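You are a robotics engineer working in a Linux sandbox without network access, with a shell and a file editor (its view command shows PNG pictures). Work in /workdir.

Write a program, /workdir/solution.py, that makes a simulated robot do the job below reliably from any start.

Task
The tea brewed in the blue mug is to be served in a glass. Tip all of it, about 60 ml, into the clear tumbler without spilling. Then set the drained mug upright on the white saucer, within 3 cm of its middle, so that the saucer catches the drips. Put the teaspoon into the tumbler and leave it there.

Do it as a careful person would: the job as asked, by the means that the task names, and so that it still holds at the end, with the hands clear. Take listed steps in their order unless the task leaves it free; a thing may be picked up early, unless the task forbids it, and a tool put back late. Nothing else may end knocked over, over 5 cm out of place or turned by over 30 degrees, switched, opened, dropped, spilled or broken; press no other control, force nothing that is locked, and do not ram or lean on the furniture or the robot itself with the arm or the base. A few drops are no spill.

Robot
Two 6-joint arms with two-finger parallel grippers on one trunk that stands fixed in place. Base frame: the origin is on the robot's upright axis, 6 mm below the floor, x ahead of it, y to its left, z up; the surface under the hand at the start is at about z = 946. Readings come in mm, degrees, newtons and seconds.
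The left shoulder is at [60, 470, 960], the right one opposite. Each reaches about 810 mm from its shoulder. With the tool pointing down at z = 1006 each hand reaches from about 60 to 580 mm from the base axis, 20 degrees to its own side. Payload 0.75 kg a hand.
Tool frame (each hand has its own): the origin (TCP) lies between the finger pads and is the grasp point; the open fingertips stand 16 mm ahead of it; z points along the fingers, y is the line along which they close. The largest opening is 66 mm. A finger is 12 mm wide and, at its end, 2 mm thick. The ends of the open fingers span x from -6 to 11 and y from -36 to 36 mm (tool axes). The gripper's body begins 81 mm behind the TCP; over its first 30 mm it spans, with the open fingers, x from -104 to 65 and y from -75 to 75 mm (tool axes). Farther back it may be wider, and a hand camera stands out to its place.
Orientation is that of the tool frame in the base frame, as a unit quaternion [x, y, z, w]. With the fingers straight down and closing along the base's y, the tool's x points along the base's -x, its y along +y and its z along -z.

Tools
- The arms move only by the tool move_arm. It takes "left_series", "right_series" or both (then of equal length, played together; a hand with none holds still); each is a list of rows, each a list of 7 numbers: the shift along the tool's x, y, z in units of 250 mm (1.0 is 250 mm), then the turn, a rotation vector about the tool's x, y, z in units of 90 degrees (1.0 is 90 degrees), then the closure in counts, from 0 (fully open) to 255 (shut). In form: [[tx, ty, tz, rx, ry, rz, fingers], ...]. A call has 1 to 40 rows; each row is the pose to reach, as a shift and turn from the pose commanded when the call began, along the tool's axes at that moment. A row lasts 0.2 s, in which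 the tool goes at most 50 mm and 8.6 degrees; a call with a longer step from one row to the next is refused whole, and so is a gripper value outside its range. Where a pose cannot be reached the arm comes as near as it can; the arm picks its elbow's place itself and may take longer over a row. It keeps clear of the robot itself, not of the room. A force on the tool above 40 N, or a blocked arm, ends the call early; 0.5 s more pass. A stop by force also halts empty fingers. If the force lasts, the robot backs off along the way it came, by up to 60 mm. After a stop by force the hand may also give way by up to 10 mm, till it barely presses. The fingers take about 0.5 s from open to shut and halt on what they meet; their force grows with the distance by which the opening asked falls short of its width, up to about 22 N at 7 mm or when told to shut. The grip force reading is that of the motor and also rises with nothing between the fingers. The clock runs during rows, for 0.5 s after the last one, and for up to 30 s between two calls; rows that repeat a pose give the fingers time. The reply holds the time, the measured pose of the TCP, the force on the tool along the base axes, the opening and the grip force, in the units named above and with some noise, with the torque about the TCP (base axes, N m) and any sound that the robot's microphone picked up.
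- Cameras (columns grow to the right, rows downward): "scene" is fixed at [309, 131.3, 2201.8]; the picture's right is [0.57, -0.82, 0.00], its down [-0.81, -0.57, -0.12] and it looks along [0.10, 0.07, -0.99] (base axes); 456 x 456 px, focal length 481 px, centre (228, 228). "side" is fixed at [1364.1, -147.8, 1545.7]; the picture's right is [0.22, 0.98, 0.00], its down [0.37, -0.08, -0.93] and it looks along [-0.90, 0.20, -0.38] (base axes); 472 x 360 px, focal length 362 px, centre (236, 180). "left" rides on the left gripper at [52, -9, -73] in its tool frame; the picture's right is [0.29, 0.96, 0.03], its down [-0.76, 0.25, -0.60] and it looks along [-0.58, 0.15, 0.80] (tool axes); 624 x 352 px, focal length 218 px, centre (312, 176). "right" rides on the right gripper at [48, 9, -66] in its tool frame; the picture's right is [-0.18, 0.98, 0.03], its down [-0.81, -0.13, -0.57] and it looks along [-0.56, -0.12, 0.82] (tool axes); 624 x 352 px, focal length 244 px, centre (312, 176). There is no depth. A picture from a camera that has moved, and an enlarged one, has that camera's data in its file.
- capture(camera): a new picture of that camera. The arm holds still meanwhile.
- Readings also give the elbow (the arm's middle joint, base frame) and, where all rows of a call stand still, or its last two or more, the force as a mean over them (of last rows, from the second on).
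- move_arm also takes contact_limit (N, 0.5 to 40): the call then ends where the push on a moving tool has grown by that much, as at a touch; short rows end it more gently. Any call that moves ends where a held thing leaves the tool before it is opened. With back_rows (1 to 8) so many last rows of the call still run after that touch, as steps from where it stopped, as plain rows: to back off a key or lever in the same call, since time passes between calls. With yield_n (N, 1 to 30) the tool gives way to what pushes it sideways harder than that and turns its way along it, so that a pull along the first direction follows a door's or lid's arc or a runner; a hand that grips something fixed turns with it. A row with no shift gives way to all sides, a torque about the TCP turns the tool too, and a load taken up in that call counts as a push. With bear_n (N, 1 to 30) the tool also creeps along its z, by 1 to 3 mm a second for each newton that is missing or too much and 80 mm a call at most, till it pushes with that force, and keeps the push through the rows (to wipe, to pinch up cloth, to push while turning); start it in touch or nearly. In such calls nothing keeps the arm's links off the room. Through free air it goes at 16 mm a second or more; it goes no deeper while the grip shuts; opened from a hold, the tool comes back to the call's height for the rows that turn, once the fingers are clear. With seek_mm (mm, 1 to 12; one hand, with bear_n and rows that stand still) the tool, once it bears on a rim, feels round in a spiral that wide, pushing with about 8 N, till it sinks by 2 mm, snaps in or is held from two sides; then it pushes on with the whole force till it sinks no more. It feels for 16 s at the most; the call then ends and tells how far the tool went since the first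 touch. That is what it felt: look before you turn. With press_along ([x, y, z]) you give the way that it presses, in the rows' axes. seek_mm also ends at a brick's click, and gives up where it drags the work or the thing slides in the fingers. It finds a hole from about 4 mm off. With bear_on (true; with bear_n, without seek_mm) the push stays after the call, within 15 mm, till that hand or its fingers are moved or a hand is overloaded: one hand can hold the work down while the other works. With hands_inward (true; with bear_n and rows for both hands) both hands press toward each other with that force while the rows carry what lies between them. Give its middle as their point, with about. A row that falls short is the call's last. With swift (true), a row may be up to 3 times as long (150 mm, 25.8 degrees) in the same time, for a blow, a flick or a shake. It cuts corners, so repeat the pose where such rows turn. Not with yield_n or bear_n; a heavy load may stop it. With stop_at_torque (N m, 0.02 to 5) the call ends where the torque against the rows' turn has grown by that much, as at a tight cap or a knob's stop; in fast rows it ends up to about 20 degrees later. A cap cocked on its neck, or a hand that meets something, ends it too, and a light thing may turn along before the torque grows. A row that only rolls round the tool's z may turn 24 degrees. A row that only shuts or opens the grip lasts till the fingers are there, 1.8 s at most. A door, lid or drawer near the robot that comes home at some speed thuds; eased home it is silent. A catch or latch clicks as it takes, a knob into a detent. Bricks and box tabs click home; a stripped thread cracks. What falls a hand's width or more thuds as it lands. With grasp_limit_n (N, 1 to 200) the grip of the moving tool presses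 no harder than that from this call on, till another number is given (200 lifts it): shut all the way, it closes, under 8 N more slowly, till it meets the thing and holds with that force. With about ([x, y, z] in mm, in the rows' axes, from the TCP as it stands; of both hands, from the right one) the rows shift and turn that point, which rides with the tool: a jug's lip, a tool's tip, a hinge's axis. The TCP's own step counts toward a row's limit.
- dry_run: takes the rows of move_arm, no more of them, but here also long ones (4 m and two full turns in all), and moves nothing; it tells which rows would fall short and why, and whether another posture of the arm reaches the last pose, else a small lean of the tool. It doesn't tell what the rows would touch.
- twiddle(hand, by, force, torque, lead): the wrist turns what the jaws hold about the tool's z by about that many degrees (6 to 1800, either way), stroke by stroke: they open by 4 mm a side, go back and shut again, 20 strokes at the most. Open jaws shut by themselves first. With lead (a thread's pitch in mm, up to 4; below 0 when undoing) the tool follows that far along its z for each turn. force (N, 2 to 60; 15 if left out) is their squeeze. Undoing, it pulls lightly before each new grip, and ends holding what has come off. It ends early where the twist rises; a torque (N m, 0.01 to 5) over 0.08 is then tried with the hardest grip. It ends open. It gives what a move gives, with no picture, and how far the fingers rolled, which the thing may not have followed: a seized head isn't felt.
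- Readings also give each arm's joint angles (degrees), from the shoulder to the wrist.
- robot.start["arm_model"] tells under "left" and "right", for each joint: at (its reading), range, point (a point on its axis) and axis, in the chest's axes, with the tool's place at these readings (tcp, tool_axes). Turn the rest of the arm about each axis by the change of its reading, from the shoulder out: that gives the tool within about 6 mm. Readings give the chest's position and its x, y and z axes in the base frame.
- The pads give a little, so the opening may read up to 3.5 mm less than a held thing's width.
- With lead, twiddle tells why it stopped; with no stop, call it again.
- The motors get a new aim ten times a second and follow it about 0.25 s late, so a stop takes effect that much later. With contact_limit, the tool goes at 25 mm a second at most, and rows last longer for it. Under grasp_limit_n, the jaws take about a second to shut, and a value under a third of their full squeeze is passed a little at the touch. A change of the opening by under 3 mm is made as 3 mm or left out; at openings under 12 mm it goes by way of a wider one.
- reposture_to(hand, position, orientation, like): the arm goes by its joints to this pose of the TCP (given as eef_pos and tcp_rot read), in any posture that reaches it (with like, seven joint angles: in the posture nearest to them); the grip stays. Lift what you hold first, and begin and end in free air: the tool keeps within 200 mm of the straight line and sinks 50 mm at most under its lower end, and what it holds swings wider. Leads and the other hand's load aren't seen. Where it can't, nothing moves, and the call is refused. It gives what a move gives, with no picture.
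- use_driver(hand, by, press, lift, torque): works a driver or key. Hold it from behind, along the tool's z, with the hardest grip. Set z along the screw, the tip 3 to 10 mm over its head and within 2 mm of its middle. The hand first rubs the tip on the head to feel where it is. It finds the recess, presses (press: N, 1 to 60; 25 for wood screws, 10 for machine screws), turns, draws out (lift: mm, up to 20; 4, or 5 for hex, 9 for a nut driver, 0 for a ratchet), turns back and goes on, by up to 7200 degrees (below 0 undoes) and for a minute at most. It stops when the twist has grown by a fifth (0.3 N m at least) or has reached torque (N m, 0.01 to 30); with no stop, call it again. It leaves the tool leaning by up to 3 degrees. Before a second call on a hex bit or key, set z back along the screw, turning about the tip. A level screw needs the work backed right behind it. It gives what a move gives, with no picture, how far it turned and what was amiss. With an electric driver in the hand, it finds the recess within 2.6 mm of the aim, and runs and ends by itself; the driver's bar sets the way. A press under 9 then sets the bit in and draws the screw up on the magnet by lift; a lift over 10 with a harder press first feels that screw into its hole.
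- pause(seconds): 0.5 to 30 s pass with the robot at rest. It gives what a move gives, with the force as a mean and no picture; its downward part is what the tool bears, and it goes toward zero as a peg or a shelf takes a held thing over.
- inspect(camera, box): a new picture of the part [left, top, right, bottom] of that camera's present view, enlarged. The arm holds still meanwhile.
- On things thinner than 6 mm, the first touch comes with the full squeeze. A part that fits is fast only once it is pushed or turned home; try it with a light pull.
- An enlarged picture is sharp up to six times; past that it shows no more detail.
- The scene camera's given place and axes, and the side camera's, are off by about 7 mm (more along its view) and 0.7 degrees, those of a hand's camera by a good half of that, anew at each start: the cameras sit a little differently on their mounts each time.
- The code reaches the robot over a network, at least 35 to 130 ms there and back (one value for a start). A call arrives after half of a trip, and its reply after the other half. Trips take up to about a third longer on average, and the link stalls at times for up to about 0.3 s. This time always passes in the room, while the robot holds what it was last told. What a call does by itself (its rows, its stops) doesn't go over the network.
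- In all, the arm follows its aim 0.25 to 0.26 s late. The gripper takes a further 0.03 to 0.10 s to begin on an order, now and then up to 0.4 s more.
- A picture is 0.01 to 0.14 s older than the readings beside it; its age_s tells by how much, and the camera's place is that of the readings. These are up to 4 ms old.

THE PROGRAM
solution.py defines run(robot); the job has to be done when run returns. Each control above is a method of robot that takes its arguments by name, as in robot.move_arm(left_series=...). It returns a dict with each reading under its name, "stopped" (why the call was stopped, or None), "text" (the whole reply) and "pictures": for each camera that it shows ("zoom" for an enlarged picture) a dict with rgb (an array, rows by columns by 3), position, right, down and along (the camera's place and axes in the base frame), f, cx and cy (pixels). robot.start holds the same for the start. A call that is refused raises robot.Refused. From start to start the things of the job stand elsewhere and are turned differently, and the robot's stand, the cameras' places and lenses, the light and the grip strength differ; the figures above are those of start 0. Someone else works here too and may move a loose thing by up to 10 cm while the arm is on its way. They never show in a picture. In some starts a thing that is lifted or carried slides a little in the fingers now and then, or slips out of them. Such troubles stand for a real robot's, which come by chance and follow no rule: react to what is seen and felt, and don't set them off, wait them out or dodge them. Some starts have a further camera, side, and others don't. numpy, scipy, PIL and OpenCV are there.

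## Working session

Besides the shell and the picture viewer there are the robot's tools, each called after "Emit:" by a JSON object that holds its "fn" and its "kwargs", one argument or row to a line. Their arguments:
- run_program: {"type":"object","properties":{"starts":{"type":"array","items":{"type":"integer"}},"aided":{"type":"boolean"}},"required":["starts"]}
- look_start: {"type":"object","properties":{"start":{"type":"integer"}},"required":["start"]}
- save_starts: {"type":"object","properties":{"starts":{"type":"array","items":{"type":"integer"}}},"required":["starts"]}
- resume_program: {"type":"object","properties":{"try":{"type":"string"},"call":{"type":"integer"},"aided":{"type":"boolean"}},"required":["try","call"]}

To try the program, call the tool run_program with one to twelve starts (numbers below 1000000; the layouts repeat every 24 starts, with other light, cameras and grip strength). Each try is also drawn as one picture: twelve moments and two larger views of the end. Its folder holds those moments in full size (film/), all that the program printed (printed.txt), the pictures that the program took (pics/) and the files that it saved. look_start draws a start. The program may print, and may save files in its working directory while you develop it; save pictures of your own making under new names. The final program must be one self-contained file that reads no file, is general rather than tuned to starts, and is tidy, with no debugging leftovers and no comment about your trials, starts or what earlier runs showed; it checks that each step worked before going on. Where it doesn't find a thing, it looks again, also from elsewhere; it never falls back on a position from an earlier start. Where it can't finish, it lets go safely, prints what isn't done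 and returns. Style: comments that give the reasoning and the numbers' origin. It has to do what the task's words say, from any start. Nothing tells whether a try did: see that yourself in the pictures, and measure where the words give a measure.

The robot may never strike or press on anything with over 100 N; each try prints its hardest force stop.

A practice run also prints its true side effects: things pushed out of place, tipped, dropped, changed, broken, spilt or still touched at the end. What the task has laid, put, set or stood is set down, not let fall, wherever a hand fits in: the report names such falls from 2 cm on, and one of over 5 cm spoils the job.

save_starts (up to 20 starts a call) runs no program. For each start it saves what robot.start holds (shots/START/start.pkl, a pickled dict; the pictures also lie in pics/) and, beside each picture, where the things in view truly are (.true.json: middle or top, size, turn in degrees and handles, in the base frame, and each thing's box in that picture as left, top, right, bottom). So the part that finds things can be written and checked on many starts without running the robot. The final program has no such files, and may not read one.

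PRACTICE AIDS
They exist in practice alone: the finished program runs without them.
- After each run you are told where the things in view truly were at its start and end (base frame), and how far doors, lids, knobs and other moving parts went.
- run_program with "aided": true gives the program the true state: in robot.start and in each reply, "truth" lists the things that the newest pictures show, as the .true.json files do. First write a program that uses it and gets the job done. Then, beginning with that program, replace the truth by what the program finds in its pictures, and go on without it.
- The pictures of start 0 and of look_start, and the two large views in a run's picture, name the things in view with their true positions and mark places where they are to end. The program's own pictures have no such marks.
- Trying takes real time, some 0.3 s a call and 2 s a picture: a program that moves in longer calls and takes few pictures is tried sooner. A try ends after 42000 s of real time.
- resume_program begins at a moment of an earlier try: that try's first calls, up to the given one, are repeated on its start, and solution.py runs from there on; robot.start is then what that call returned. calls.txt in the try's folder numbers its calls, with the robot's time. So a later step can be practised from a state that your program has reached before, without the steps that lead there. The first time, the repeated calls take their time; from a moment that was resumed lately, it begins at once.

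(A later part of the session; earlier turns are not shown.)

```bash
cd /workdir && cat src/p6_job*
```

```text
# ---------------------------------------------------------------- handling a thing
Plan = namedtuple('Plan', 'cost way path righting')


class Hands:
    """Takes, carries and sets down one thing at a time."""

    def __init__(self, table, planner):
        self.table, self.planner = table, planner
        self.hold = None
        self.aloft = False      # whether the held thing has been lifted to its carrying height
        self.righting = 1.0     # the share of the slip's turn that the hand makes up for

    def actual(self):
        """The hold as it is, with the slip."""
        arm, _, grip = self.hold
        turned, sits = (arm.slip(share * arm.error) @ inv(grip.tool) for share in (self.righting, 1.0))
        return self.hold._replace(grip=grip._replace(tool=inv(placed(turned, sits))))

    def carried(self):
        """Where the held thing is believed to be."""
        return self.hold.arm.pose @ inv(self.actual().grip.tool)

    def plan(self, goals):
        """The best plan for the held thing. Righting it fully can put the hand's camera on the table,
        so it may be set down aslant; it then comes upright by itself."""
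        plans = []
        slip = np.linalg.norm(self.hold.arm.error[12:])
        # On its edge the mug would fall over from 38 degrees on.
        least = max(1 - 26 / max(slip, 1), 0)
        for self.righting in np.linspace(least, 1, 3) if goals[0].rights_itself and slip > 3 else (1.0,):
            cost, way, path = self.planner.onward(self.actual(), self.carried(), goals)
            plans.append(Plan(cost + ((1 - self.righting) * slip / 12) ** 2, way, path, self.righting))
        return min(plans, key=first)

    def set_out(self, plan):
        self.righting = plan.righting
        self.carry(plan.way)

    # ------------------------------------------------------------ looking
    def sight_ahead(self, arm, name):
        """Correct the arm by a thing on the table that its camera shows. Returns whether it did."""
        view, look, place = arm.view(), LOOKS[name], self.table.places[name]
        self.table.confirm(name)
        sight = view.trace(look[0], place)[0].mean(0) - view.pose[:3, 3]
        reach = 8 + 3 * arm.scatter()
        depths = np.linspace(-0.7, 0.7, 7) * reach
        guess = view.search(look, [shift(*(d * unit(sight))) @ place for d in depths],
                            reach * view.f / np.linalg.norm(sight), 2.0)[0][1]
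        fit = view.fit(look, guess, [8, 8, 8, 3, 3, 4], 6)
        if fit.in_view < 0.2 or fit.support < {'mug': 0.55, 'spoon': 0.45}[name]:
            return False
        believed = arm.pose
        arm.learn(lambda error: believed @ inv(arm.links(error)[2]) @ place, fit, view, [0.7, 0.7, 0.7, 1.5, 1.5, 2])
        return True

    def sight_mug(self):
        """Correct arm and slip by where the overhead camera shows the held mug. Returns the picture."""
        arm, _, grip = self.hold

        def expect(error):
            return arm.links(error)[2] @ arm.slip(error) @ inv(grip.tool)

        pose = believed = expect(arm.error)
        view = self.table.zoom((pose @ shift(z=60))[:3, 3], 120, arm)
        # The glaze is 0.3 and more bluer than the table. Shadows reach 0.2, and the dark fingers 0.45.
        blue, dark = view.excess('blue'), view.excess('dark')
        likeness = np.clip((blue - 0.23) / 0.12, -1, 1) * ((dark < 0.6) | (blue < 0.03) | (blue > 0.47))
        pivot = shift(*grip.tool[:3, 3])
        for reach, angles in ((20, (range(-24, 25, 8), range(-16, 17, 8), (-10, 0, 10))),
                              (6, [(-4, 0, 4)] * 2 + [range(-8, 9, 4)]), (4, [(-2, 0, 2)] * 3)):
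            turned = [pose @ nudged(pivot, np.array([0, 0, 0, *a])) @ inv(pivot) for a in itertools.product(*angles)]
            pose = view.cover(likeness, mug_patches, turned, reach, believed)[1]
        # Counted from the rim's middle, a tilt leaves the plainest edges where they are.
        rim = shift(z=MUG_H)
        fit = view.fit(counted_from(rim, LOOKS['mug']), pose @ rim, [5, 5, 5, 2, 2, 3], 3)
        if fit.in_view > 0.35 and fit.support > 0.45:
            # A foot that hides under the rim gives no edge, but the filled shape has shown the tilt.
            fit.information[3:, 3:] += (np.eye(3) - np.outer(pose[:3, 2], pose[:3, 2])) / 4.0 ** 2
            arm.allow_slip([1.5, 0.5, 1.5, 2, 3, 2])
            arm.learn(lambda error: expect(error) @ rim, fit, view, [1, 1, 1, 1.5, 1.5, 2])
        return view

    def sight_fingers(self, arm):
        """Correct the arm by where the overhead camera shows its fingers, unless the hand hides them."""
        view = self.table.zoom(arm.pose[:3, 3], 90, arm)
        # They are about 1.0 darker than the table, the tea 0.5.
        likeness = np.clip((view.excess('dark') - 0.7) / 0.15, -1, 1)
        turned = [nudged(arm.pose, np.array([0, 0, 0, 0, 0, yaw])) for yaw in range(-8, 9, 2)]
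        agreement, pose = view.cover(likeness, finger_patches(arm.width), turned, 25, arm.pose)
        spine = [finger_corners(side, arm.width, s)[4:].mean(0) for side in (-1, 1) for s in range(8, 50, 4)]
        plain = values_at((likeness > 0) & (view.hidden == 0), view.project(apply(pose, np.array(spine))))
        if agreement > 0.55 and plain.mean() > 0.7:
            # This gives their place across the line of sight to about 3 mm, and nothing else.
            sight = unit((pose - view.pose)[:3, 3])
            information = np.pad(np.eye(3) - np.outer(sight, sight), (0, 3)) / 3.0 ** 2
            arm.learn(lambda error: arm.links(error)[2], Fit(pose, information, 1.0, agreement), view, np.ones(6))

    # ------------------------------------------------------------ acting
    def approach(self, hold):
        """Bring the open jaws to 30 mm before the grip, looking on the way. Returns the pose ahead."""
        arm, branch, grip = hold
        top, high, low, near, entry = way_in(arm, self.table.places[grip.name] @ grip.entry)
        arm.way_back = []
        arm.swing_to(top, branch)
        arm.way_back = [top]
        seen = False
        for station in (high, low, near, entry @ shift(z=-30)):
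            arm.go([station], 70.0)
            arm.way_back.insert(0, station)
            # From afar one good look will do. Close by, a thing that isn't seen may have been moved.
            seen = self.sight_ahead(arm, grip.name) or (seen and station is low)
            if not seen and station is not high:
                raise Trouble(f'the {arm.side} hand does not see the {grip.name} where it should be')
            if station is low:
                arm.set_opening(grip.opening)
        return entry

    def take(self, hold):
        arm, _, grip = hold
        entry = self.approach(hold)
        place = as_gripped(grip, self.table.places[grip.name])
        if grip.name == 'spoon':
            # The handle is 3 mm high, so the tips have to be on the table. Slanted jaws leave it as they close.
            arm.settle(shift(z=12) @ entry, 1.5)
            arm.touch_down(shift(z=12) @ entry)
            arm.set_opening(LOOSE)
            arm.touch_down(shift(z=arm.pose[2, 3] - entry[2, 3]) @ entry)
            arm.error[8] += np.clip(entry[2, 3] - arm.pose[2, 3], -5, 5)
        else:
            arm.settle(entry @ shift(z=-26), 1.5)
            arm.go([entry], 30.0)
            arm.opening = LOOSE
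            arm.go([place @ grip.tool], 15.0, touching=True)
        arm.set_opening(0.0)
        arm.wait(0.5)
        if not grip.widths[0] < arm.width < grip.widths[1]:
            width = arm.width
            arm.set_opening(grip.opening)
            raise Trouble(f'the jaws shut to {width:.1f} mm, which is not the {grip.name}')
        self.hold, self.righting = hold, 1.0
        balls = CARRIED[grip.name]
        arm.cargo = np.c_[apply(inv(grip.tool), balls[:, :3]), balls[:, 3]]
        arm.allow_slip([2, 1, 2, 6, 6, 6], anew=True)
        self.lift(place)

    def lift(self, place):
        arm, _, grip = self.hold
        _, drawn, lifted = self.planner.lift_off(self.hold, place)
        if apart(drawn, place) > 1:
            self.carry([drawn], 25.0, touching=True)
        arm.bear(float(grip.name == 'mug'))
        self.carry([lifted], 40.0)
        if self.carried()[2, 3] < lifted[2, 3] - 12:
            raise Trouble(f'the {arm.side} arm does not get the {grip.name} up')
        self.aloft = True
        if grip.name == 'mug':
            self.sight_mug()

    def carry(self, poses, speed=90.0, spin=25.0, touching=False):
        arm, _, grip = self.actual()
        arm.go(np.asarray(poses) @ grip.tool, speed, spin, touching)
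        if arm.width < EMPTY:
            raise Trouble(f'the {grip.name} has slipped out of the jaws')

    def set_down(self, place):
        arm, _, grip = self.actual()
        above = shift(z=12) @ place @ grip.tool
        arm.settle(above, 2.0, 40.0)
        arm.touch_down(above)
        self.let_go()

    def let_go(self):
        arm, _, grip = self.hold
        self.aloft = False
        # The arm would spring up by the weight that it no longer bears.
        arm.bear(0.0)
        out = arm.pose
        if grip.name == 'mug' and grip.serves:
            # With the grip eased, the hand goes along as the mug comes upright on its foot.
            slant = np.radians(tilt_of(out @ arm.slip(arm.error) @ inv(grip.tool)))
            out = self.carried() @ grip.tool @ inv(arm.slip(self.righting * arm.error))
            out = shift(z=-MUG_FOOT_R * np.sin(slant)) @ out
            arm.squeeze = 3.0
            arm.go([out], 10.0, touching=True)
        for _ in range(3):
            arm.set_opening(LOOSE + 2)
            arm.go([out @ shift(z=-45)], 30.0)
            # Jaws that shut on nothing show that the thing has stayed behind.
            arm.set_opening(0.0)
            if arm.width < EMPTY:
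                self.forget(way_in(arm, out)[2::-1])
                arm.retire()
                return
            arm.set_opening(LOOSE)
            out = shift(z=out[2, 3] - arm.pose[2, 3] - 4) @ arm.pose
            arm.go([out], 15.0, touching=True)
        raise Trouble(f'the {grip.name} does not come off the fingers')

    def forget(self, way_back):
        """Note that the hand is empty."""
        arm = self.hold.arm
        arm.bear(0.0)
        arm.squeeze, arm.cargo, arm.way_back = FIRM, np.zeros((0, 4)), list(way_back)
        self.hold, self.aloft = None, False

    def put_aside(self, plan):
        if not plan.way:
            raise Trouble(f'there is no way on with the {self.hold.grip.name}')
        self.set_out(plan)
        if self.hold.grip.name == 'mug':
            self.sight_mug()
        self.set_down(plan.path[-1])

    def recover(self, again):
        """After trouble, bring a held thing to where it is safe. again: that did not help last time."""
        arm, _, grip = self.hold
        if arm.width < EMPTY:
            back = arm.pose @ shift(z=-35)
            self.forget([back, overhead(arm, back)])
        elif not self.aloft:
            if arm.load:
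                # The shoulder may be weaker than was thought; the next plan asks less of it.
                arm.strength -= 0.08
            if not arm.opening:
                arm.touch_down(arm.pose)
            self.let_go()
        elif again or grip.name == 'spoon':
            arm.go([shift(z=max(TABLE + 220 - arm.pose[2, 3], 0)) @ arm.pose, overhead(arm, arm.pose)], 50.0)
        else:
            self.carry([shift(z=max(TABLE + CARRY - self.carried()[2, 3], 0)) @ self.carried()], 40.0)


# ---------------------------------------------------------------- the job
Step = namedtuple('Step', 'text thing target goal action done')


def tea_shows(view, vessel):
    """How much browner than the picture as a whole a vessel's inside is. The line of sight through
    the axis at half height passes the rim and meets the tea wherever the vessel stands."""
    brown = view.shade('brown')
    spots = [(x, y, 55.0) for x in range(-8, 9, 2) for y in range(-8, 9, 2)]
    return float(np.median(values_at(brown, view.project(apply(vessel, np.array(spots))))) - np.median(brown))


def spoon_shows(before, now):
    """Whether a bar has come to lie across the glass between two fits of it. The spoon rests with
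    its tip in the corner of the floor and its handle on the rim opposite, 36 degrees from upright."""
    handle = np.linspace((0, 0, 48), (54, 0, 120), 30)
    lines = apply(turn('z', np.arange(0, 360, 3.0)), handle)
    colours = [values_at(cv2.GaussianBlur(np.log(fit.view.rgb.astype(np.float32) + 12), (0, 0), 1.5),
                         fit.view.project(apply(fit.pose, lines))) for fit in (before, now)]
    change = colours[1] - colours[0]
    shares = (np.abs(change - np.median(change, (0, 1))).max(2) > 0.1).mean(1)
    return float(shares.max() - np.median(shares))


class Job:
    ROUNDS, PATIENCE = 24, 6    # steps, detours and retries in all, and troubles in a row

    def __init__(self, robot):
        self.robot = robot
        self.arms = [Arm(robot, side) for side in ('left', 'right')]
        self.table = Table(robot, self.arms)
        self.planner = Planner(self.table, self.arms)
        self.hands = Hands(self.table, self.planner)
        self.unseen = list(LOOKS)
        self.pours, self.drained = 0, False
        self.without_spoon, self.spoon_in_glass = None, False
        self.steps = [
            Step('tip the tea into the tumbler', 'mug', 'glass', pouring, self.pour, lambda: self.drained),
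            Step('set the mug on the saucer', 'mug', 'saucer', onto_saucer, self.stand_on_saucer, self.on_saucer),
            Step('put the spoon into the tumbler', 'spoon', 'glass', into_glass, self.put_in_glass,
                 lambda: self.spoon_in_glass)]

    # ------------------------------------------------------------ finding the things
    def search(self, views):
        for name in list(self.unseen):
            if name == 'spoon' and self.without_spoon and 'glass' not in self.unseen:
                self.spoon_in_glass = spoon_shows(self.without_spoon, self.table.fits['glass']) > 0.3
            if name == 'spoon' and self.spoon_in_glass:
                self.table.places.pop(name, None)
                self.unseen.remove(name)
            elif self.table.find(name, views):
                self.unseen.remove(name)

    def survey(self):
        """Find all things anew. What isn't found may lie under an arm, so then the arms swing to
        either side, and all other cameras help to look."""
        table, hold = self.table, self.hands.hold
        self.unseen = [name for name in LOOKS if not hold or name != hold.grip.name]
        table.whole = table.capture('scene')
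        self.search([table.whole])
        if self.unseen:
            tops = [overhead(arm, arm.pose) for arm in self.arms]
            for outward in (40, -30):
                for arm, top in zip(self.arms, tops):
                    swing = standing(arm.shoulder, outward * np.sign(arm.shoulder[1])) @ shift(*-arm.shoulder)
                    if outward > 0 or not hold:
                        arm.way_back = []
                        arm.go([top, swing @ top], 80.0)
                self.search([table.capture(camera) for camera in ('scene', 'side')
                             if camera in self.robot.start['pictures']] + [arm.view() for arm in self.arms])
                if not self.unseen:
                    break
            self.retire()
        if table.places and not table.bare:
            table.level()
        if table.places and not hold:
            table.chart()

    def retire(self):
        for arm in self.arms:
            if not self.hands.hold or arm is not self.hands.hold.arm:
                arm.retire()

    # ------------------------------------------------------------ the steps
    def pour(self, path):
        hands = self.hands
        try:
            # Up to 55 degrees nothing runs out; till then the aim is checked and mended.
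            for stations in (path[:1], path[1:4], path[4:5]):
                hands.carry(stations, 60.0, 15.0)
                hands.sight_mug()
                self.table.confirm('glass')
            hands.carry(path[4:], 20.0, 5.0)
            hands.hold.arm.wait(5.0)
            self.pours += 1
        finally:
            if hands.hold.arm.width > EMPTY:
                passed = max(np.sum(POUR[:, 0] < tilt_of(hands.carried())), 1)
                hands.carry(path[:passed][::-1], 60.0, 20.0)
        view = hands.sight_mug()
        # Tea reads about 0.7 and the wet floor under 0.4. If it is still there, it is tipped once more.
        self.drained = tea_shows(view, hands.carried()) < 0.5 or self.pours >= 2

    def stand_on_saucer(self, path):
        for station in (path[0], shift(z=20) @ path[-1]):
            self.hands.carry([station], 40.0)
            self.hands.sight_mug()
            self.table.confirm('saucer')
        self.hands.set_down(path[-1])

    def on_saucer(self):
        """The task allows 30 mm; 8 of them are kept for the error of the measurement."""
        places = self.table.places
        held = self.hands.hold and self.hands.hold.grip.name == 'mug'
        return not held and not {'mug', 'saucer'} & set(self.unseen) and apart(places['mug'], places['saucer']) < 22

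    def put_in_glass(self, path):
        hands = self.hands
        self.without_spoon = self.table.fits['glass']
        for station in path[:2]:
            hands.carry([station], 50.0)
            hands.sight_fingers(hands.hold.arm)
            self.table.confirm('glass')
        hands.carry(path[1:], 30.0)
        hands.let_go()

    def advance(self, steps):
        """Do the first of the steps, or move its thing to where it can be done."""
        step, hands, planner, places = steps[0], self.hands, self.planner, self.table.places
        name = step.thing
        for needed in (name, step.target):
            if needed in self.unseen:
                raise Trouble(f'the {needed} is not to be seen')
        goals = [s.goal(places[s.target]) for s in steps if s.thing == name and s.target in places]
        if not hands.hold:
            cost, hold = planner.best_hold(name, places[name], goals)
            if cost > planner.REGRIP:
                detour, mover = planner.best_hold(name, places[name], [planner.better_places(name, goals)], False)
                hold = mover if detour + planner.REGRIP < cost else hold
            if not hold:
                raise Trouble(f'no hand can reach the {name}')
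            # It stays on this list unless it works.
            planner.failed.append(hold)
            hands.take(hold)
            planner.failed.pop()
        plan = hands.plan(goals) if hands.hold.grip.serves else Plan(np.inf, None, None, 1.0)
        if plan.cost > planner.REGRIP:
            detour = hands.plan([planner.better_places(name, goals)])
            if detour.cost + planner.REGRIP <= plan.cost:
                hands.put_aside(detour)
                return
        self.table.confirm(step.target)
        hands.set_out(plan)
        step.action(plan.path)

    def work(self):
        """Go on with the first step that the pictures don't show as done."""
        troubles = 0
        for _ in range(self.ROUNDS):
            try:
                if troubles and self.hands.hold:
                    self.hands.recover(troubles > 1)
                if troubles or not self.hands.hold:
                    self.retire()
                    self.survey()
                steps = [step for step in self.steps if not step.done()]
                if not steps or troubles >= self.PATIENCE:
                    return
                self.advance(steps)
                troubles = 0
            except (Trouble, self.robot.Refused) as trouble:
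                print('Trouble:', trouble)
                troubles += 1

    def leave(self):
        """Set down what is still held, on bare table if there is a way there, and take the hands away."""
        hands = self.hands
        if hands.hold:
            plan = hands.plan([setting_down(self.planner.bare_places(hands.hold.grip.name))])
            if plan.way:
                hands.put_aside(plan)
            else:
                hands.righting = 0.0
                hands.set_down(shift(z=TABLE - hands.carried()[2, 3]) @ upright(hands.carried()))
        self.retire()


def run(robot):
    job = Job(robot)
    for part in (job.work, job.leave):
        try:
            part()
        except (Trouble, robot.Refused) as trouble:
            print('Trouble:', trouble)
    undone = [step.text for step in job.steps if not step.done()]
    print('Not done: ' + '; '.join(undone) if undone else 'Done.')
```

```bash
cd /workdir && cat devhook.py build.sh rep.py sl.py gl.py lg.sh sf.py t6.sh t6.py ed.py
```

```text
# ======================= dev hook
import pickle as _pk, traceback as _tb, time as _tm
_L=[];_F=open('log.txt','w');_S={'clock':0,'truth':{},'n':0,'job':None,'pic':0}
def _log(*a): print(f"[{_S['n']:3d} {_S['clock']:6.1f}]",*a,file=_F,flush=True)
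def _r(v,d=1): return str((np.round(v,d) if d else np.round(v).astype(int)).tolist()).replace(', ',' ').replace('-0.0','0').replace('0.0 ','0 ')
_NM={'mug':'blue mug','glass':'tumbler','saucer':'saucer','spoon':'teaspoon'}
class _Robot:
    def __init__(s,r): s._r=r;s.start=r.start;s.Refused=r.Refused;s._note(r.start)
    def _note(s,o):
        _S['clock']=o.get('clock',_S['clock'])
        for t in o.get('truth') or []:
            old=_S['truth'].get(t['name'])
            if old is None or np.abs(np.subtract(old['centre'],t['centre'])).max()>0.9:
                _S['truth'][t['name']]=t
                if t['name'] in _NM.values() or old: _log('   TRUTH',t['name'],*[str(t.get(k,'')).replace('.0','') for k in('centre','yaw','tilt','foot_top_z','handles')])
    def __getattr__(s,k):
        f=getattr(s._r,k)
        def g(**kw):
            try: o=f(**kw)
            except Exception as e: _log('REFUSED',k,e);raise
            _S['n']+=1;s._note(o)
            tx=o.get('text','')
            if o.get('stopped'): _log('STOPPED',k,o['stopped'])
            for key in o:
                if 'sound' in key and o[key]: _log('SOUND',o[key])
            _L.append((_S['n'],k,tx[:1500]))
            return o
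        return g
def _wrap(cls,name,before=None,after=None):
    f=getattr(cls,name)
    def g(self,*a,**kw):
        b=before(self,*a,**kw) if before else None
        try: o=f(self,*a,**kw)
        except Trouble as e:
            if not getattr(e,'seen',0): e.seen=1;_log('TROUBLE in',name,e)
            raise
        if after: after(self,o,b,*a,**kw)
        return o
    setattr(cls,name,g)
def _fit(view,fit,b,look,guess,sigma,slack=4.0):
    who=[f.name for f in _tb.extract_stack() if f.name not in('g','_fit','fit','<genexpr>','<dictcomp>','<listcomp>')][-2:]
    if who[-1]=='find_mount': return
    im=(255*(view.rgb/255.)**.75).astype('u1');im[view.hidden>0,1]//=2;im=np.ascontiguousarray(im)
    for u,v in view.trace(look[0],fit.pose)[1]:
        if abs(u)<3000 and abs(v)<3000: cv2.circle(im,(int(round(u)),int(round(v))),1,(255,0,0),-1)
    if not hasattr(view,'num'): _S['pic']+=1;view.num=_S['pic']
    tag=f"{view.num} {who[0]}.{who[1]} v{fit.in_view:.2f} s{fit.support:.2f}"
    cv2.putText(im,tag,(4,20),0,.7,(0,255,0),2);cv2.imwrite(f'f{view.num:03d}.jpg',im[...,::-1])
    _log('  fit',tag,look[1],_r(twist_between(guess,fit.pose)))
_wrap(View,'fit',None,_fit)
_wrap(Arm,'learn',lambda s,*a:s.pose,lambda s,o,b,expect,fit,view,sigma:_log('  learn',s.side,'d',_r(twist_between(b,s.pose)),'res',_r(twist_between(expect(s.error),fit.pose)),'slip',_r(s.error[9:]) if s.cargo.size else '','sc',_r(s.scatter())))
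_wrap(Arm,'follow',None,lambda s,o,b,path,touching=False:_log(' move',s.side[0],len(path),'at',_r(s.pose[:3,3],0),'off',_r(twist_between(path[-1],s.pose)),'q',_r(s.q,0),'w',s.width,'T' if touching else ''))
_wrap(Arm,'swing_to',None,lambda s,o,b,pose,br:_log(' swing',s.side[0],'at',_r(s.pose[:3,3],0),'off',_r(twist_between(pose,s.pose)),'q',_r(s.q,0)))
_wrap(Arm,'set_opening',None,lambda s,o,b,w:_log(' open',w,s.width))
def _view(s,v,b):
    j=_S['job'];_pk.dump(dict(rgb=v.rgb,pose=v.pose,f=v.f,centre=v.centre,hidden=v.hidden,mount=s.mount,tool=s.pose,places=dict(j.table.places),grip=j.hands.hold and j.hands.hold.grip.tool,truth=dict(_S['truth']),width=s.width),open(f"h{_S['pic']+1:03d}.pkl",'wb'))
_wrap(Arm,'view',None,_view)
_wrap(Table,'find',None,lambda s,o,b,name,*a:_log('find',name,o and (_r(s.places[name][:3,3]),_r(bearing(s.places[name][:3,0])),'above',_r(s.fits[name].above))))
_wrap(Table,'level',None,lambda s,o,b:_log('level',_r(s.rise),{k:_r(p[:2,3]) for k,p in s.places.items()}))
_wrap(Table,'confirm')
def _hd(h): return h and f"{h.arm.side} {h.branch} {h.grip.name} p{_r(h.grip.tool[:3,3],0)} z{_r(h.grip.tool[:3,2],2)} x{_r(h.grip.tool[:3,0],2)} serves={h.grip.serves}"
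_wrap(Planner,'best_hold',None,lambda s,o,b,*a,**k:_log('best_hold',_r(o[0],2),_hd(o[1])))
def _car(j,*a,**k):
    if not j.hold: return
    P=j.carried();n=j.hold.grip.name;pt=(P@(shift(73,0,55) if n=='mug' else shift(0,0,7)))[:3,3];s=''
    t=_S['truth'].get(_NM[n]);g=_S['truth'].get('tumbler')
    if t and g:
        off=np.array([*g['centre'][:2],g['foot_top_z'][0]])-j.table.places['glass'][:3,3]
        try:
            tp=t['centre']
            if n=='mug':
                h=t['handles'];h=h[0] if isinstance(h,list) and not np.isscalar(h[0]) else h
                tp=h if not isinstance(h,dict) else [v for v in h.values() if isinstance(v,list) and len(v)==3][0]
            if n=='mug': A=j.hold.arm;pt=(A.pose@A.slip(A.error)@inv(j.hold.grip.tool)@shift(73,0,55))[:3,3]
            s=f'TRUE-BELIEF {_r(np.array(tp)-off-pt)}'
            if n=='spoon': s+=f" TIP {_r(np.array(tp)+70*unit(np.subtract(tp,t['handles'][0]))-off-(P@shift(70,0,7))[:3,3],0)}"
        except Exception as e: s=repr(e)
    _log('  held',n,_r(pt),'tilt',_r(tilt_of(P)),'yaw',_r(bearing(P[:3,0])),s)
for _n in('carry','sight_mug','sight_fingers'): _wrap(Hands,_n,None,_car)
for _c in(Job,Hands):
  for _n in [k for k in vars(_c) if k in('take','pour','stand_on_saucer','put_in_glass','set_down','let_go','recover','survey','lift','put_aside','advance','leave')]:
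    _wrap(_c,_n,(lambda n:lambda j,*a,**k:(isinstance(j,Job) and _S.update(job=j),_log('==',n)))(_n))
def _zoom(s,v,b,*a,**k):
    j=_S['job'];H=j.hands.hold
    if H and len(a)>2: _pk.dump(dict(jpg=cv2.imencode('.jpg',v.rgb,[1,95])[1],pose=v.pose,f=v.f,centre=v.centre,hidden=cv2.imencode('.png',v.hidden)[1],tool=H.arm.pose,carried=j.hands.carried(),name=H.grip.name,places=dict(s.places),truth=dict(_S['truth']),width=H.arm.width),open(f"z{_S['pic']+1:03d}.pkl",'wb'))
_wrap(Table,'zoom',None,_zoom)
def _fw(name):
    f=globals()[name]
    def g(*a):
        o=f(*a);_log('CHECK',name,o);return o
    globals()[name]=g
_fw('tea_shows');_fw('spoon_shows')
def _sv(j,o,b):
    for k in('mug','glass'):
        if k in j.table.fits and k not in j.unseen: _log('  tea in',k);tea_shows(j.table.fits[k].view,j.table.fits[k].pose)
_wrap(Job,'survey',None,_sv)
_wrap(Hands,'plan',None,lambda s,o,b,g:_log('plan',_r(o.cost,2),o.righting,o.way and (len(o.way),_r(o.path[-1][:3,3],0))))
_run=run
def run(robot):
    try: _run(_Robot(robot))
    except Exception: _log(_tb.format_exc());print(_tb.format_exc()[-400:])
    _log('END');print('clock',_S['clock'],'calls',_S['n']);_pk.dump(_L,open('texts.pkl','wb'))
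def _dump(h,goals):
    j=_S['job']
    _pk.dump(dict(arms=[{k:v for k,v in vars(a).items() if k!='robot'} for a in j.arms],places=dict(j.table.places),others=j.table.others,bare=(j.table.bare[0].pose,j.table.bare[0].f,j.table.bare[0].centre,j.table.bare[1].astype('f2')),hold=(j.arms.index(h.hold.arm),h.hold.branch,tuple(h.hold.grip)),drained=j.drained),open(f"p{_S['n']:03d}.pkl",'wb'))
_wrap(Hands,'plan',_dump)
_wrap(Hands,'take',lambda s,h:_log('HOLD',_hd(h)))
def _hv(h,arm):
    p=arm.robot.capture(camera=arm.side)['pictures'][arm.side];cv2.imwrite(f"s{_S['n']:03d}.jpg",p['rgb'][...,::-1],[1,95])
    _pk.dump(dict(f=p['f'],mount=arm.mount,tool=arm.pose,grip=h.hold.grip.tool,places=dict(h.table.places),truth=dict(_S['truth']),width=arm.width),open(f"s{_S['n']:03d}.pkl",'wb'))
_wrap(Hands,'sight_fingers',_hv)
#!/bin/sh
cd /workdir; cat src/p[1-9]_*.py > solution.py
[ "$1" = dev ] && cat devhook.py >> solution.py
python3 -c "import ast;ast.parse(open('/workdir/solution.py').read())"; wc -l solution.py
import sys,glob,re,os
# rep.py RUNPREFIX : short event list per run
for d in sorted(glob.glob(f'runs/{sys.argv[1]}*'),key=os.path.getmtime):
    print('#####',d)
    ev=[]
    for l in open(d+'/log.txt'):
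        t=l[13:].strip();n=l[1:4].strip()
        if t.startswith('== ') and t[3:] not in('advance','lift','let_go','set_down'): ev.append(t[3:8]+n)
        elif t.startswith('best_hold'): ev.append('<'+' '.join(t.split()[1:4])+'>')
        elif t.startswith('plan'): ev.append('{'+' '.join(t.split()[1:3])+'}')
        elif t.startswith(('TROUBLE','STOPPED','REFUSED','SOUND')): ev.append('\n  !'+n+' '+t[:150]+'\n')
        elif t.startswith('CHECK spoon') or t.startswith('CHECK') and 'tea in' not in prev: ev.append(t.split()[1][:3]+'=%.2f'%float(t.split()[2]))
        elif t.startswith('find') and 'False' in t: ev.append('NOTFOUND:'+t.split()[1])
        elif t.startswith('held') and 'BELIEF' in t:
            v=[float(x) for x in re.findall(r'BELIEF \[(.*?)\]',t)[0].split()]
            if max(map(abs,v))>8: ev.append(f'(off{n}{[round(x) for x in v]})')
        elif 'Error' in l: ev.append('\n'+l)
        prev=t
    print(' '.join(ev))
import sys,glob,re
# slip history of mug holds
for d in sorted(sum([glob.glob(f'runs/{a}*') for a in sys.argv[1:]],[])):
    out=[];w=None;mug=False;bh=''
    for l in open(d+'/log.txt'):
        t=l[13:].strip()
        if t.startswith('best_hold') and 'None' not in t: bh=t
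        if t.startswith('HOLD'): bh=t
        m=re.search(r' w ([\d.]+)',t)
        if m: w=m.group(1)
        if t.startswith('open 0.0'): w=t.split()[2]
        if t=='== lift':
            mug=' mug ' in bh
            if mug: out.append('\n  '+re.findall(r'z\[.*? ([-\d.]+)\]',bh)[0]+('' if 'True' in bh else 'R')+' w'+w)
        if mug and t.startswith('learn') and 'slip [' in t:
            v=[round(float(x)) for x in re.findall(r'slip \[(.*?)\]',t)[0].split()]
            s=f'{w}:{v[0]},{v[2]}|{v[3]},{v[4]},{v[5]}';out.append(s)
    print(d[5:],' '.join(out))
# gl.py RUN : glass zoom at first survey and after the pour
import sys,glob,re,cv2,numpy as np
from mont import mont
ims=[]
for d in sorted(sum([glob.glob(f'runs/{a}*') for a in sys.argv[1:]],[])):
    L=open(d+'/log.txt').read().split('\n');ns=[];poured=False;pre=None
    for i,l in enumerate(L):
        if '== pour' in l: poured=True
        if 'find glass (' in l:
            n=int(re.findall(r'fit (\d+)',L[i-1])[0])
            if not poured: pre=n
            else: ns=[pre,n];break
    for n in ns:
        im=cv2.resize(cv2.imread(f'{d}/f{n:03d}.jpg')[...,::-1],(400,400),interpolation=cv2.INTER_AREA);cv2.putText(im,d[5:],(2,390),0,.5,(255,255,255),1);ims.append(im)
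mont(ims,4,'v/a.png')
#!/bin/sh
# lg.sh RUN FROM TO [grep -v pattern]
awk -v a=$2 -v b=$3 '{n=substr($0,2,3)+0} n>=a&&n<=b' $(ls -d runs/*$1 | tail -1)/log.txt | grep -v -E "${4:-tea in|CHECK tea|find\.|confirm\.}" | sed -E 's/^\[ *([0-9]+) +[0-9.]+\]/\1/' | cut -c1-150
import sys,glob,cv2,numpy as np
from mont import mont
# sf.py cols width run:n,n,n run:n ...
cols=int(sys.argv[1]);W=int(sys.argv[2]);ims=[]
for a in sys.argv[3:]:
    r,ns=a.split(':');d=sorted(glob.glob(f'runs/*{r}'))[-1]
    for n in ns.split(','):
        im=cv2.imread(f'{d}/f{int(n):03d}.jpg' if n.isdigit() else glob.glob(f'{d}/{n}')[0])[...,::-1];k=min(W/im.shape[1],0.75*W/im.shape[0])
        ims.append(cv2.resize(im,None,fx=k,fy=k,interpolation=cv2.INTER_AREA))
mont(ims,cols,'v/a.png')
#!/bin/bash
cd /workdir; OMP_NUM_THREADS=1 python3 t6.py $1 `seq 0 11` > /tmp/a.txt 2>&1 & OMP_NUM_THREADS=1 python3 t6.py $1 `seq 12 23` > /tmp/b.txt 2>&1; wait; cat /tmp/a.txt /tmp/b.txt
from devv import *
G=load(1,2,3,4,5);globals().update(G)
class R:
    def __init__(s,n): s.start=pickle.load(open(f'shots/{n}/start.pkl','rb'))
def desc(h):
    t=h.grip.entry
    return f"{h.arm.side[0]}{h.branch:+d} x{(t@shift(*TIP))[0,3]:.0f} z({t[0,2]:.2f},{t[1,2]:.2f}){'' if h.grip.serves else ' X'}"
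for n in map(int,sys.argv[2:]):
    r=R(n);arms=[Arm(r,k) for k in('left','right')];T=Table(r,arms);tr=truth(n)
    for k in NM:
        P=tpose(G,tr,k);P[2,3]=TABLE;T.places[k]=P
    T.chart();PL=Planner(T,arms);t0=time.time();s=f'{n} o{len(T.others)}'
    name=sys.argv[1]
    goals=[pouring(T.places['glass']),onto_saucer(T.places['saucer'])] if name=='mug' else [into_glass(T.places['glass'])]
    if name=='spoon': T.places['mug']=standing(T.places['saucer'][:3,3],-90)
    up=lambda h:PL.lift_off(h,as_gripped(h.grip,T.places[name]))[2];h=None
    for it in range(7):
        if not goals: break
        if not h:
            c,h=PL.best_hold(name,T.places[name],goals)
            if c>3:
                c2,h2=PL.best_hold(name,T.places[name],[PL.better_places(name,goals)],False)
                if c2+3<c: c,h=c2,h2
            if not h: s+=' NO HOLD';break
            s+=f' | {desc(h)} {c:.1f}';here=up(h);s+=f' d{apart(here,as_gripped(h.grip,T.places[name])):.0f}'
        c,way,path=PL.onward(h,here,goals) if h.grip.serves else (np.inf,None,None)
        if c>3:
            c2,w2,p2=PL.onward(h,here,[PL.better_places(name,goals)])
            if c2+3<=c:
                if not w2: s+=' NO ASIDE';break
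                T.places[name]=p2[-1];s+=f' ASIDE {p2[-1][:2,3].round()} {bearing(p2[-1][:3,0]):.0f} {c2:.1f}';h=None;continue
        s+=f" >{len(way)} {c:.1f}"+(f" z{path[-1][2,3]-TABLE:.0f}" if name=='spoon' else '');here=path[0];goals=goals[1:]
    print(s,f'{time.time()-t0:.0f}s',flush=True)
def sub(p,a,b):
    import glob
    p=glob.glob(f'src/p{p}_*')[0] if isinstance(p,int) else p
    s=open(p).read();assert s.count(a)==1,(p,s.count(a),a);open(p,'w').write(s.replace(a,b))
def span(p,a,z,b):
    import glob
    p=glob.glob(f'src/p{p}_*')[0] if isinstance(p,int) else p
    s=open(p).read();assert s.count(a)==1,(p,s.count(a),a);i=s.index(a);j=s.index(z,i+1) if z else len(s);open(p,'w').write(s[:i]+b+s[j:])
```

Emit:
{"fn": "run_program", "kwargs": {
  "starts": [0,1,2,5,6,9,10,11,12,13,14,15],
  "aided": true
}}

```text
start 0: the program ran to its end; ended at 198 s after 164 calls; force stops 0; side effects: none; picture: runs/026_start0/film.png
truly, at the start (base frame, mm): blue mug middle [664.0, 326.0, 993.0], turned -98.0 degrees; tumbler middle [542.0, 256.0, 992.0], turned 122.0 degrees; saucer middle [340.0, 102.0, 956.0], turned -80.0 degrees; teaspoon middle [582.0, 553.0, 953.0], turned -98.0 degrees; bamboo trivet middle [413.0, -156.0, 950.0], turned -112.0 degrees
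truly, at the end (base frame, mm): blue mug middle [330.0, 83.0, 999.0], turned -106.0 degrees; tumbler middle [542.0, 256.0, 992.0], turned 122.0 degrees; saucer middle [340.0, 102.0, 956.0], turned -80.0 degrees; teaspoon middle [555.0, 254.0, 1013.0], turned 169.0 degrees; bamboo trivet middle [413.0, -156.0, 950.0], turned -112.0 degrees
truly, parts that move: near cable flap turns from 0 (shut) to 100 (open) degrees: -0 at the start, -0 to -0 on the way, -0 at the end; far cable flap turns from 0 (shut) to 100 (open) degrees: -0 at the start, -0 to -0 on the way, -0 at the end
Done.
clock 197.7 calls 164

start 1: the program ran to its end; ended at 186 s after 162 calls; force stops 0; side effects: none; picture: runs/026_start1/film.png
truly, at the start (base frame, mm): blue mug middle [544.0, -25.0, 979.0], turned -78.0 degrees; tumbler middle [537.0, 158.0, 978.0], turned 82.0 degrees; saucer middle [358.0, -39.0, 942.0], turned 72.0 degrees; teaspoon middle [517.0, 267.0, 939.0], turned -131.0 degrees; bamboo trivet middle [412.0, -430.0, 936.0], turned -69.0 degrees; milk jug middle [601.0, 636.0, 982.0], turned 132.0 degrees
truly, at the end (base frame, mm): blue mug middle [349.0, -57.0, 986.0], turned -119.0 degrees; tumbler middle [537.0, 158.0, 978.0], turned 82.0 degrees; saucer middle [358.0, -39.0, 942.0], turned 72.0 degrees; teaspoon middle [550.0, 161.0, 1000.0], turned 175.0 degrees; bamboo trivet middle [412.0, -430.0, 936.0], turned -69.0 degrees; milk jug middle [601.0, 636.0, 982.0], turned 132.0 degrees
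truly, parts that move: near cable flap turns from 0 (shut) to 100 (open) degrees: -0 at the start, -0 to -0 on the way, -0 at the end; far cable flap turns from 0 (shut) to 100 (open) degrees: -0 at the start, -0 to -0 on the way, -0 at the end
Done.
clock 186.1 calls 162

start 2: the program ran to its end; ended at 240 s after 199 calls; force stops 0; side effects: none; picture: runs/026_start2/film.png
truly, at the start (base frame, mm): blue mug middle [721.0, -164.0, 989.0], turned -91.0 degrees; tumbler middle [469.0, 118.0, 988.0], turned 150.0 degrees; saucer middle [582.0, -173.0, 952.0], turned -177.0 degrees; teaspoon middle [535.0, 309.0, 949.0], turned -180.0 degrees; bamboo trivet middle [428.0, -533.0, 946.0], turned -137.0 degrees
truly, at the end (base frame, mm): blue mug middle [577.0, -190.0, 995.0], turned -108.0 degrees; tumbler middle [469.0, 118.0, 988.0], turned 150.0 degrees; saucer middle [582.0, -173.0, 952.0], turned -177.0 degrees; teaspoon middle [482.0, 118.0, 1009.0], turned 165.0 degrees; bamboo trivet middle [428.0, -533.0, 946.0], turned -137.0 degrees
truly, parts that move: near cable flap turns from 0 (shut) to 100 (open) degrees: -0 at the start, -0 to -0 on the way, -0 at the end; far cable flap turns from 0 (shut) to 100 (open) degrees: -0 at the start, -0 to -0 on the way, -0 at the end
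Trouble: the left hand does not see the spoon where it should be
Done.
clock 238.9 calls 199

start 5: the program ran to its end; ended at 254 s after 215 calls; force stops 0; side effects: none; picture: runs/026_start5/film.png
truly, at the start (base frame, mm): blue mug middle [570.0, -159.0, 979.0], turned -81.0 degrees; tumbler middle [478.0, 63.0, 978.0], turned -84.0 degrees; saucer middle [348.0, -276.0, 942.0], turned 61.0 degrees; teaspoon middle [587.0, 241.0, 939.0], turned -168.0 degrees; bamboo trivet middle [469.0, -488.0, 936.0], turned -56.0 degrees; milk jug middle [652.0, 490.0, 982.0], turned 77.0 degrees
truly, at the end (base frame, mm): blue mug middle [340.0, -290.0, 985.0], turned -114.0 degrees; tumbler middle [478.0, 63.0, 978.0], turned -84.0 degrees; saucer middle [348.0, -276.0, 942.0], turned 61.0 degrees; teaspoon middle [491.0, 63.0, 999.0], turned -171.0 degrees; bamboo trivet middle [469.0, -488.0, 936.0], turned -56.0 degrees; milk jug middle [652.0, 490.0, 982.0], turned 77.0 degrees
truly, parts that move: near cable flap turns from 0 (shut) to 100 (open) degrees: -0 at the start, -0 to -0 on the way, -0 at the end; far cable flap turns from 0 (shut) to 100 (open) degrees: -0 at the start, -0 to -0 on the way, -0 at the end
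Trouble: the left arm stopped in row 11 (left hand): the held thing left the tool; the commanded pose is now the measured one
Done.
clock 253.5 calls 215

start 6: the program ran to its end; ended at 175 s after 143 calls; force stops 0; side effects: none; picture: runs/026_start6/film.png
truly, at the start (base frame, mm): blue mug middle [665.0, -438.0, 981.0], turned -92.0 degrees; tumbler middle [492.0, -361.0, 979.0], turned 13.0 degrees; saucer middle [392.0, -550.0, 943.0], turned 10.0 degrees; teaspoon middle [374.0, -224.0, 941.0], turned -172.0 degrees; milk jug middle [646.0, 307.0, 983.0], turned 123.0 degrees
truly, at the end (base frame, mm): blue mug middle [404.0, -567.0, 987.0], turned -45.0 degrees; tumbler middle [492.0, -361.0, 979.0], turned 13.0 degrees; saucer middle [392.0, -550.0, 943.0], turned 10.0 degrees; teaspoon middle [502.0, -371.0, 1002.0], turned 161.0 degrees; milk jug middle [646.0, 307.0, 983.0], turned 123.0 degrees
truly, parts that move: near cable flap turns from 0 (shut) to 100 (open) degrees: -0 at the start, -0 to -0 on the way, -0 at the end; far cable flap turns from 0 (shut) to 100 (open) degrees: -0 at the start, -0 to -0 on the way, -0 at the end
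Trouble: the right hand does not see the spoon where it should be
Done.
clock 174.8 calls 143

start 9: the program ran to its end; ended at 215 s after 170 calls; force stops 0; side effects: none; picture: runs/026_start9/film.png
truly, at the start (base frame, mm): blue mug middle [663.0, -91.0, 980.0], turned -77.0 degrees; tumbler middle [515.0, 117.0, 979.0], turned 51.0 degrees; saucer middle [454.0, -138.0, 943.0], turned 112.0 degrees; teaspoon middle [490.0, 289.0, 940.0], turned 136.0 degrees; bamboo trivet middle [514.0, -480.0, 937.0], turned -75.0 degrees; milk jug middle [610.0, 585.0, 983.0], turned 152.0 degrees
truly, at the end (base frame, mm): blue mug middle [435.0, -142.0, 986.0], turned -178.0 degrees; tumbler middle [515.0, 117.0, 979.0], turned 51.0 degrees; saucer middle [454.0, -138.0, 943.0], turned 112.0 degrees; teaspoon middle [522.0, 107.0, 1000.0], turned 124.0 degrees; bamboo trivet middle [514.0, -480.0, 937.0], turned -75.0 degrees; milk jug middle [610.0, 585.0, 983.0], turned 152.0 degrees
truly, parts that move: near cable flap turns from 0 (shut) to 100 (open) degrees: -0 at the start, -0 to -0 on the way, -0 at the end; far cable flap turns from 0 (shut) to 100 (open) degrees: -0 at the start, -0 to -0 on the way, -0 at the end
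Done.
clock 214.8 calls 170

start 10: the program ran to its end; ended at 205 s after 171 calls; force stops 0; side effects: none; picture: runs/026_start10/film.png
truly, at the start (base frame, mm): blue mug middle [670.0, -340.0, 989.0], turned -98.0 degrees; tumbler middle [483.0, -170.0, 987.0], turned -164.0 degrees; saucer middle [436.0, -419.0, 951.0], turned 15.0 degrees; teaspoon middle [508.0, -41.0, 948.0], turned 116.0 degrees; bamboo trivet middle [404.0, -761.0, 945.0], turned -85.0 degrees
truly, at the end (base frame, mm): blue mug middle [423.0, -432.0, 995.0], turned -126.0 degrees; tumbler middle [483.0, -170.0, 987.0], turned -164.0 degrees; saucer middle [436.0, -419.0, 951.0], turned 15.0 degrees; teaspoon middle [495.0, -173.0, 1009.0], turned 165.0 degrees; bamboo trivet middle [404.0, -761.0, 945.0], turned -85.0 degrees
truly, parts that move: near cable flap turns from 0 (shut) to 100 (open) degrees: -0 at the start, -0 to -0 on the way, -0 at the end; far cable flap turns from 0 (shut) to 100 (open) degrees: -0 at the start, -0 to -0 on the way, -0 at the end
Done.
clock 204.8 calls 171

start 11: the program ran to its end; ended at 166 s after 140 calls; force stops 0; side effects: none; picture: runs/026_start11/film.png
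truly, at the start (base frame, mm): blue mug middle [705.0, 166.0, 995.0], turned -109.0 degrees; tumbler middle [703.0, 302.0, 994.0], turned 30.0 degrees; saucer middle [382.0, 52.0, 958.0], turned -124.0 degrees; teaspoon middle [625.0, 491.0, 955.0], turned -53.0 degrees; bamboo trivet middle [448.0, -263.0, 952.0], turned -133.0 degrees
truly, at the end (base frame, mm): blue mug middle [376.0, 34.0, 1001.0], turned -107.0 degrees; tumbler middle [703.0, 302.0, 994.0], turned 30.0 degrees; saucer middle [382.0, 52.0, 958.0], turned -124.0 degrees; teaspoon middle [716.0, 303.0, 1015.0], turned -163.0 degrees; bamboo trivet middle [448.0, -263.0, 952.0], turned -133.0 degrees
truly, parts that move: near cable flap turns from 0 (shut) to 100 (open) degrees: -0 at the start, -0 to -0 on the way, -0 at the end; far cable flap turns from 0 (shut) to 100 (open) degrees: -0 at the start, -0 to -0 on the way, -0 at the end
Trouble: the spoon is no longer where it was
Done.
clock 165.3 calls 140

start 12: the program ran to its end; ended at 218 s after 165 calls; force stops 0; side effects: none; picture: runs/026_start12/film.png
truly, at the start (base frame, mm): blue mug middle [695.0, -179.0, 991.0], turned -94.0 degrees; tumbler middle [620.0, 87.0, 990.0], turned 73.0 degrees; saucer middle [413.0, -181.0, 954.0], turned 109.0 degrees; teaspoon middle [472.0, 152.0, 951.0], turned 86.0 degrees; bamboo trivet middle [459.0, -568.0, 948.0], turned -65.0 degrees; milk jug middle [649.0, 586.0, 994.0], turned 61.0 degrees
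truly, at the end (base frame, mm): blue mug middle [392.0, -183.0, 998.0], turned 180.0 degrees; tumbler middle [620.0, 87.0, 990.0], turned 73.0 degrees; saucer middle [413.0, -181.0, 954.0], turned 109.0 degrees; teaspoon middle [626.0, 76.0, 1011.0], turned 118.0 degrees; bamboo trivet middle [459.0, -568.0, 948.0], turned -65.0 degrees; milk jug middle [649.0, 586.0, 994.0], turned 61.0 degrees
truly, parts that move: near cable flap turns from 0 (shut) to 100 (open) degrees: -0 at the start, -0 to -0 on the way, -0 at the end; far cable flap turns from 0 (shut) to 100 (open) degrees: -0 at the start, -0 to -0 on the way, -0 at the end
Done.
clock 217.2 calls 165

start 13: the program ran to its end; ended at 227 s after 192 calls; force stops 0; side effects: none; picture: runs/026_start13/film.png
truly, at the start (base frame, mm): blue mug middle [617.0, -346.0, 982.0], turned -97.0 degrees; tumbler middle [678.0, -191.0, 980.0], turned -60.0 degrees; saucer middle [462.0, -226.0, 944.0], turned -97.0 degrees; teaspoon middle [552.0, 56.0, 941.0], turned -120.0 degrees; bamboo trivet middle [467.0, -626.0, 938.0], turned -149.0 degrees; milk jug middle [650.0, 323.0, 984.0], turned 101.0 degrees
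truly, at the end (base frame, mm): blue mug middle [457.0, -243.0, 988.0], turned -111.0 degrees; tumbler middle [678.0, -191.0, 980.0], turned -60.0 degrees; saucer middle [462.0, -226.0, 944.0], turned -97.0 degrees; teaspoon middle [693.0, -188.0, 1003.0], turned -139.0 degrees; bamboo trivet middle [467.0, -626.0, 938.0], turned -149.0 degrees; milk jug middle [650.0, 323.0, 984.0], turned 101.0 degrees
truly, parts that move: near cable flap turns from 0 (shut) to 100 (open) degrees: -0 at the start, -0 to -0 on the way, -0 at the end; far cable flap turns from 0 (shut) to 100 (open) degrees: -0 at the start, -0 to -0 on the way, -0 at the end
Trouble: the spoon is no longer where it was
Done.
clock 226.2 calls 192

start 14: the program ran to its end; ended at 138 s after 121 calls; force stops 0; side effects: none; picture: runs/026_start14/film.png
truly, at the start (base frame, mm): blue mug middle [613.0, 249.0, 994.0], turned -80.0 degrees; tumbler middle [640.0, 437.0, 993.0], turned -108.0 degrees; saucer middle [468.0, 30.0, 957.0], turned 11.0 degrees; teaspoon middle [423.0, 515.0, 954.0], turned 69.0 degrees; bamboo trivet middle [491.0, -192.0, 950.0], turned -62.0 degrees
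truly, at the end (base frame, mm): blue mug middle [460.0, 13.0, 1000.0], turned -121.0 degrees; tumbler middle [640.0, 437.0, 993.0], turned -108.0 degrees; saucer middle [468.0, 30.0, 957.0], turned 11.0 degrees; teaspoon middle [651.0, 432.0, 1014.0], turned 165.0 degrees; bamboo trivet middle [491.0, -192.0, 950.0], turned -62.0 degrees
truly, parts that move: near cable flap turns from 0 (shut) to 100 (open) degrees: -0 at the start, -0 to -0 on the way, -0 at the end; far cable flap turns from 0 (shut) to 100 (open) degrees: -0 at the start, -0 to -0 on the way, -0 at the end
Done.
clock 137.9 calls 121

start 15: the program ran to its end; ended at 172 s after 145 calls; force stops 0; side effects: none; picture: runs/026_start15/film.png
truly, at the start (base frame, mm): blue mug middle [646.0, 167.0, 995.0], turned -77.0 degrees; tumbler middle [676.0, 357.0, 993.0], turned 161.0 degrees; saucer middle [471.0, -20.0, 957.0], turned 175.0 degrees; teaspoon middle [455.0, 479.0, 954.0], turned 126.0 degrees; bamboo trivet middle [521.0, -295.0, 952.0], turned -67.0 degrees
truly, at the end (base frame, mm): blue mug middle [459.0, -37.0, 1001.0], turned -128.0 degrees; tumbler middle [676.0, 357.0, 993.0], turned 161.0 degrees; saucer middle [471.0, -20.0, 957.0], turned 175.0 degrees; teaspoon middle [683.0, 347.0, 1015.0], turned 128.0 degrees; bamboo trivet middle [521.0, -295.0, 952.0], turned -67.0 degrees
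truly, parts that move: near cable flap turns from 0 (shut) to 100 (open) degrees: -0 at the start, -0 to -0 on the way, -0 at the end; far cable flap turns from 0 (shut) to 100 (open) degrees: -0 at the start, -0 to -0 on the way, -0 at the end
Trouble: the spoon is no longer where it was
Done.
clock 172.1 calls 145
```

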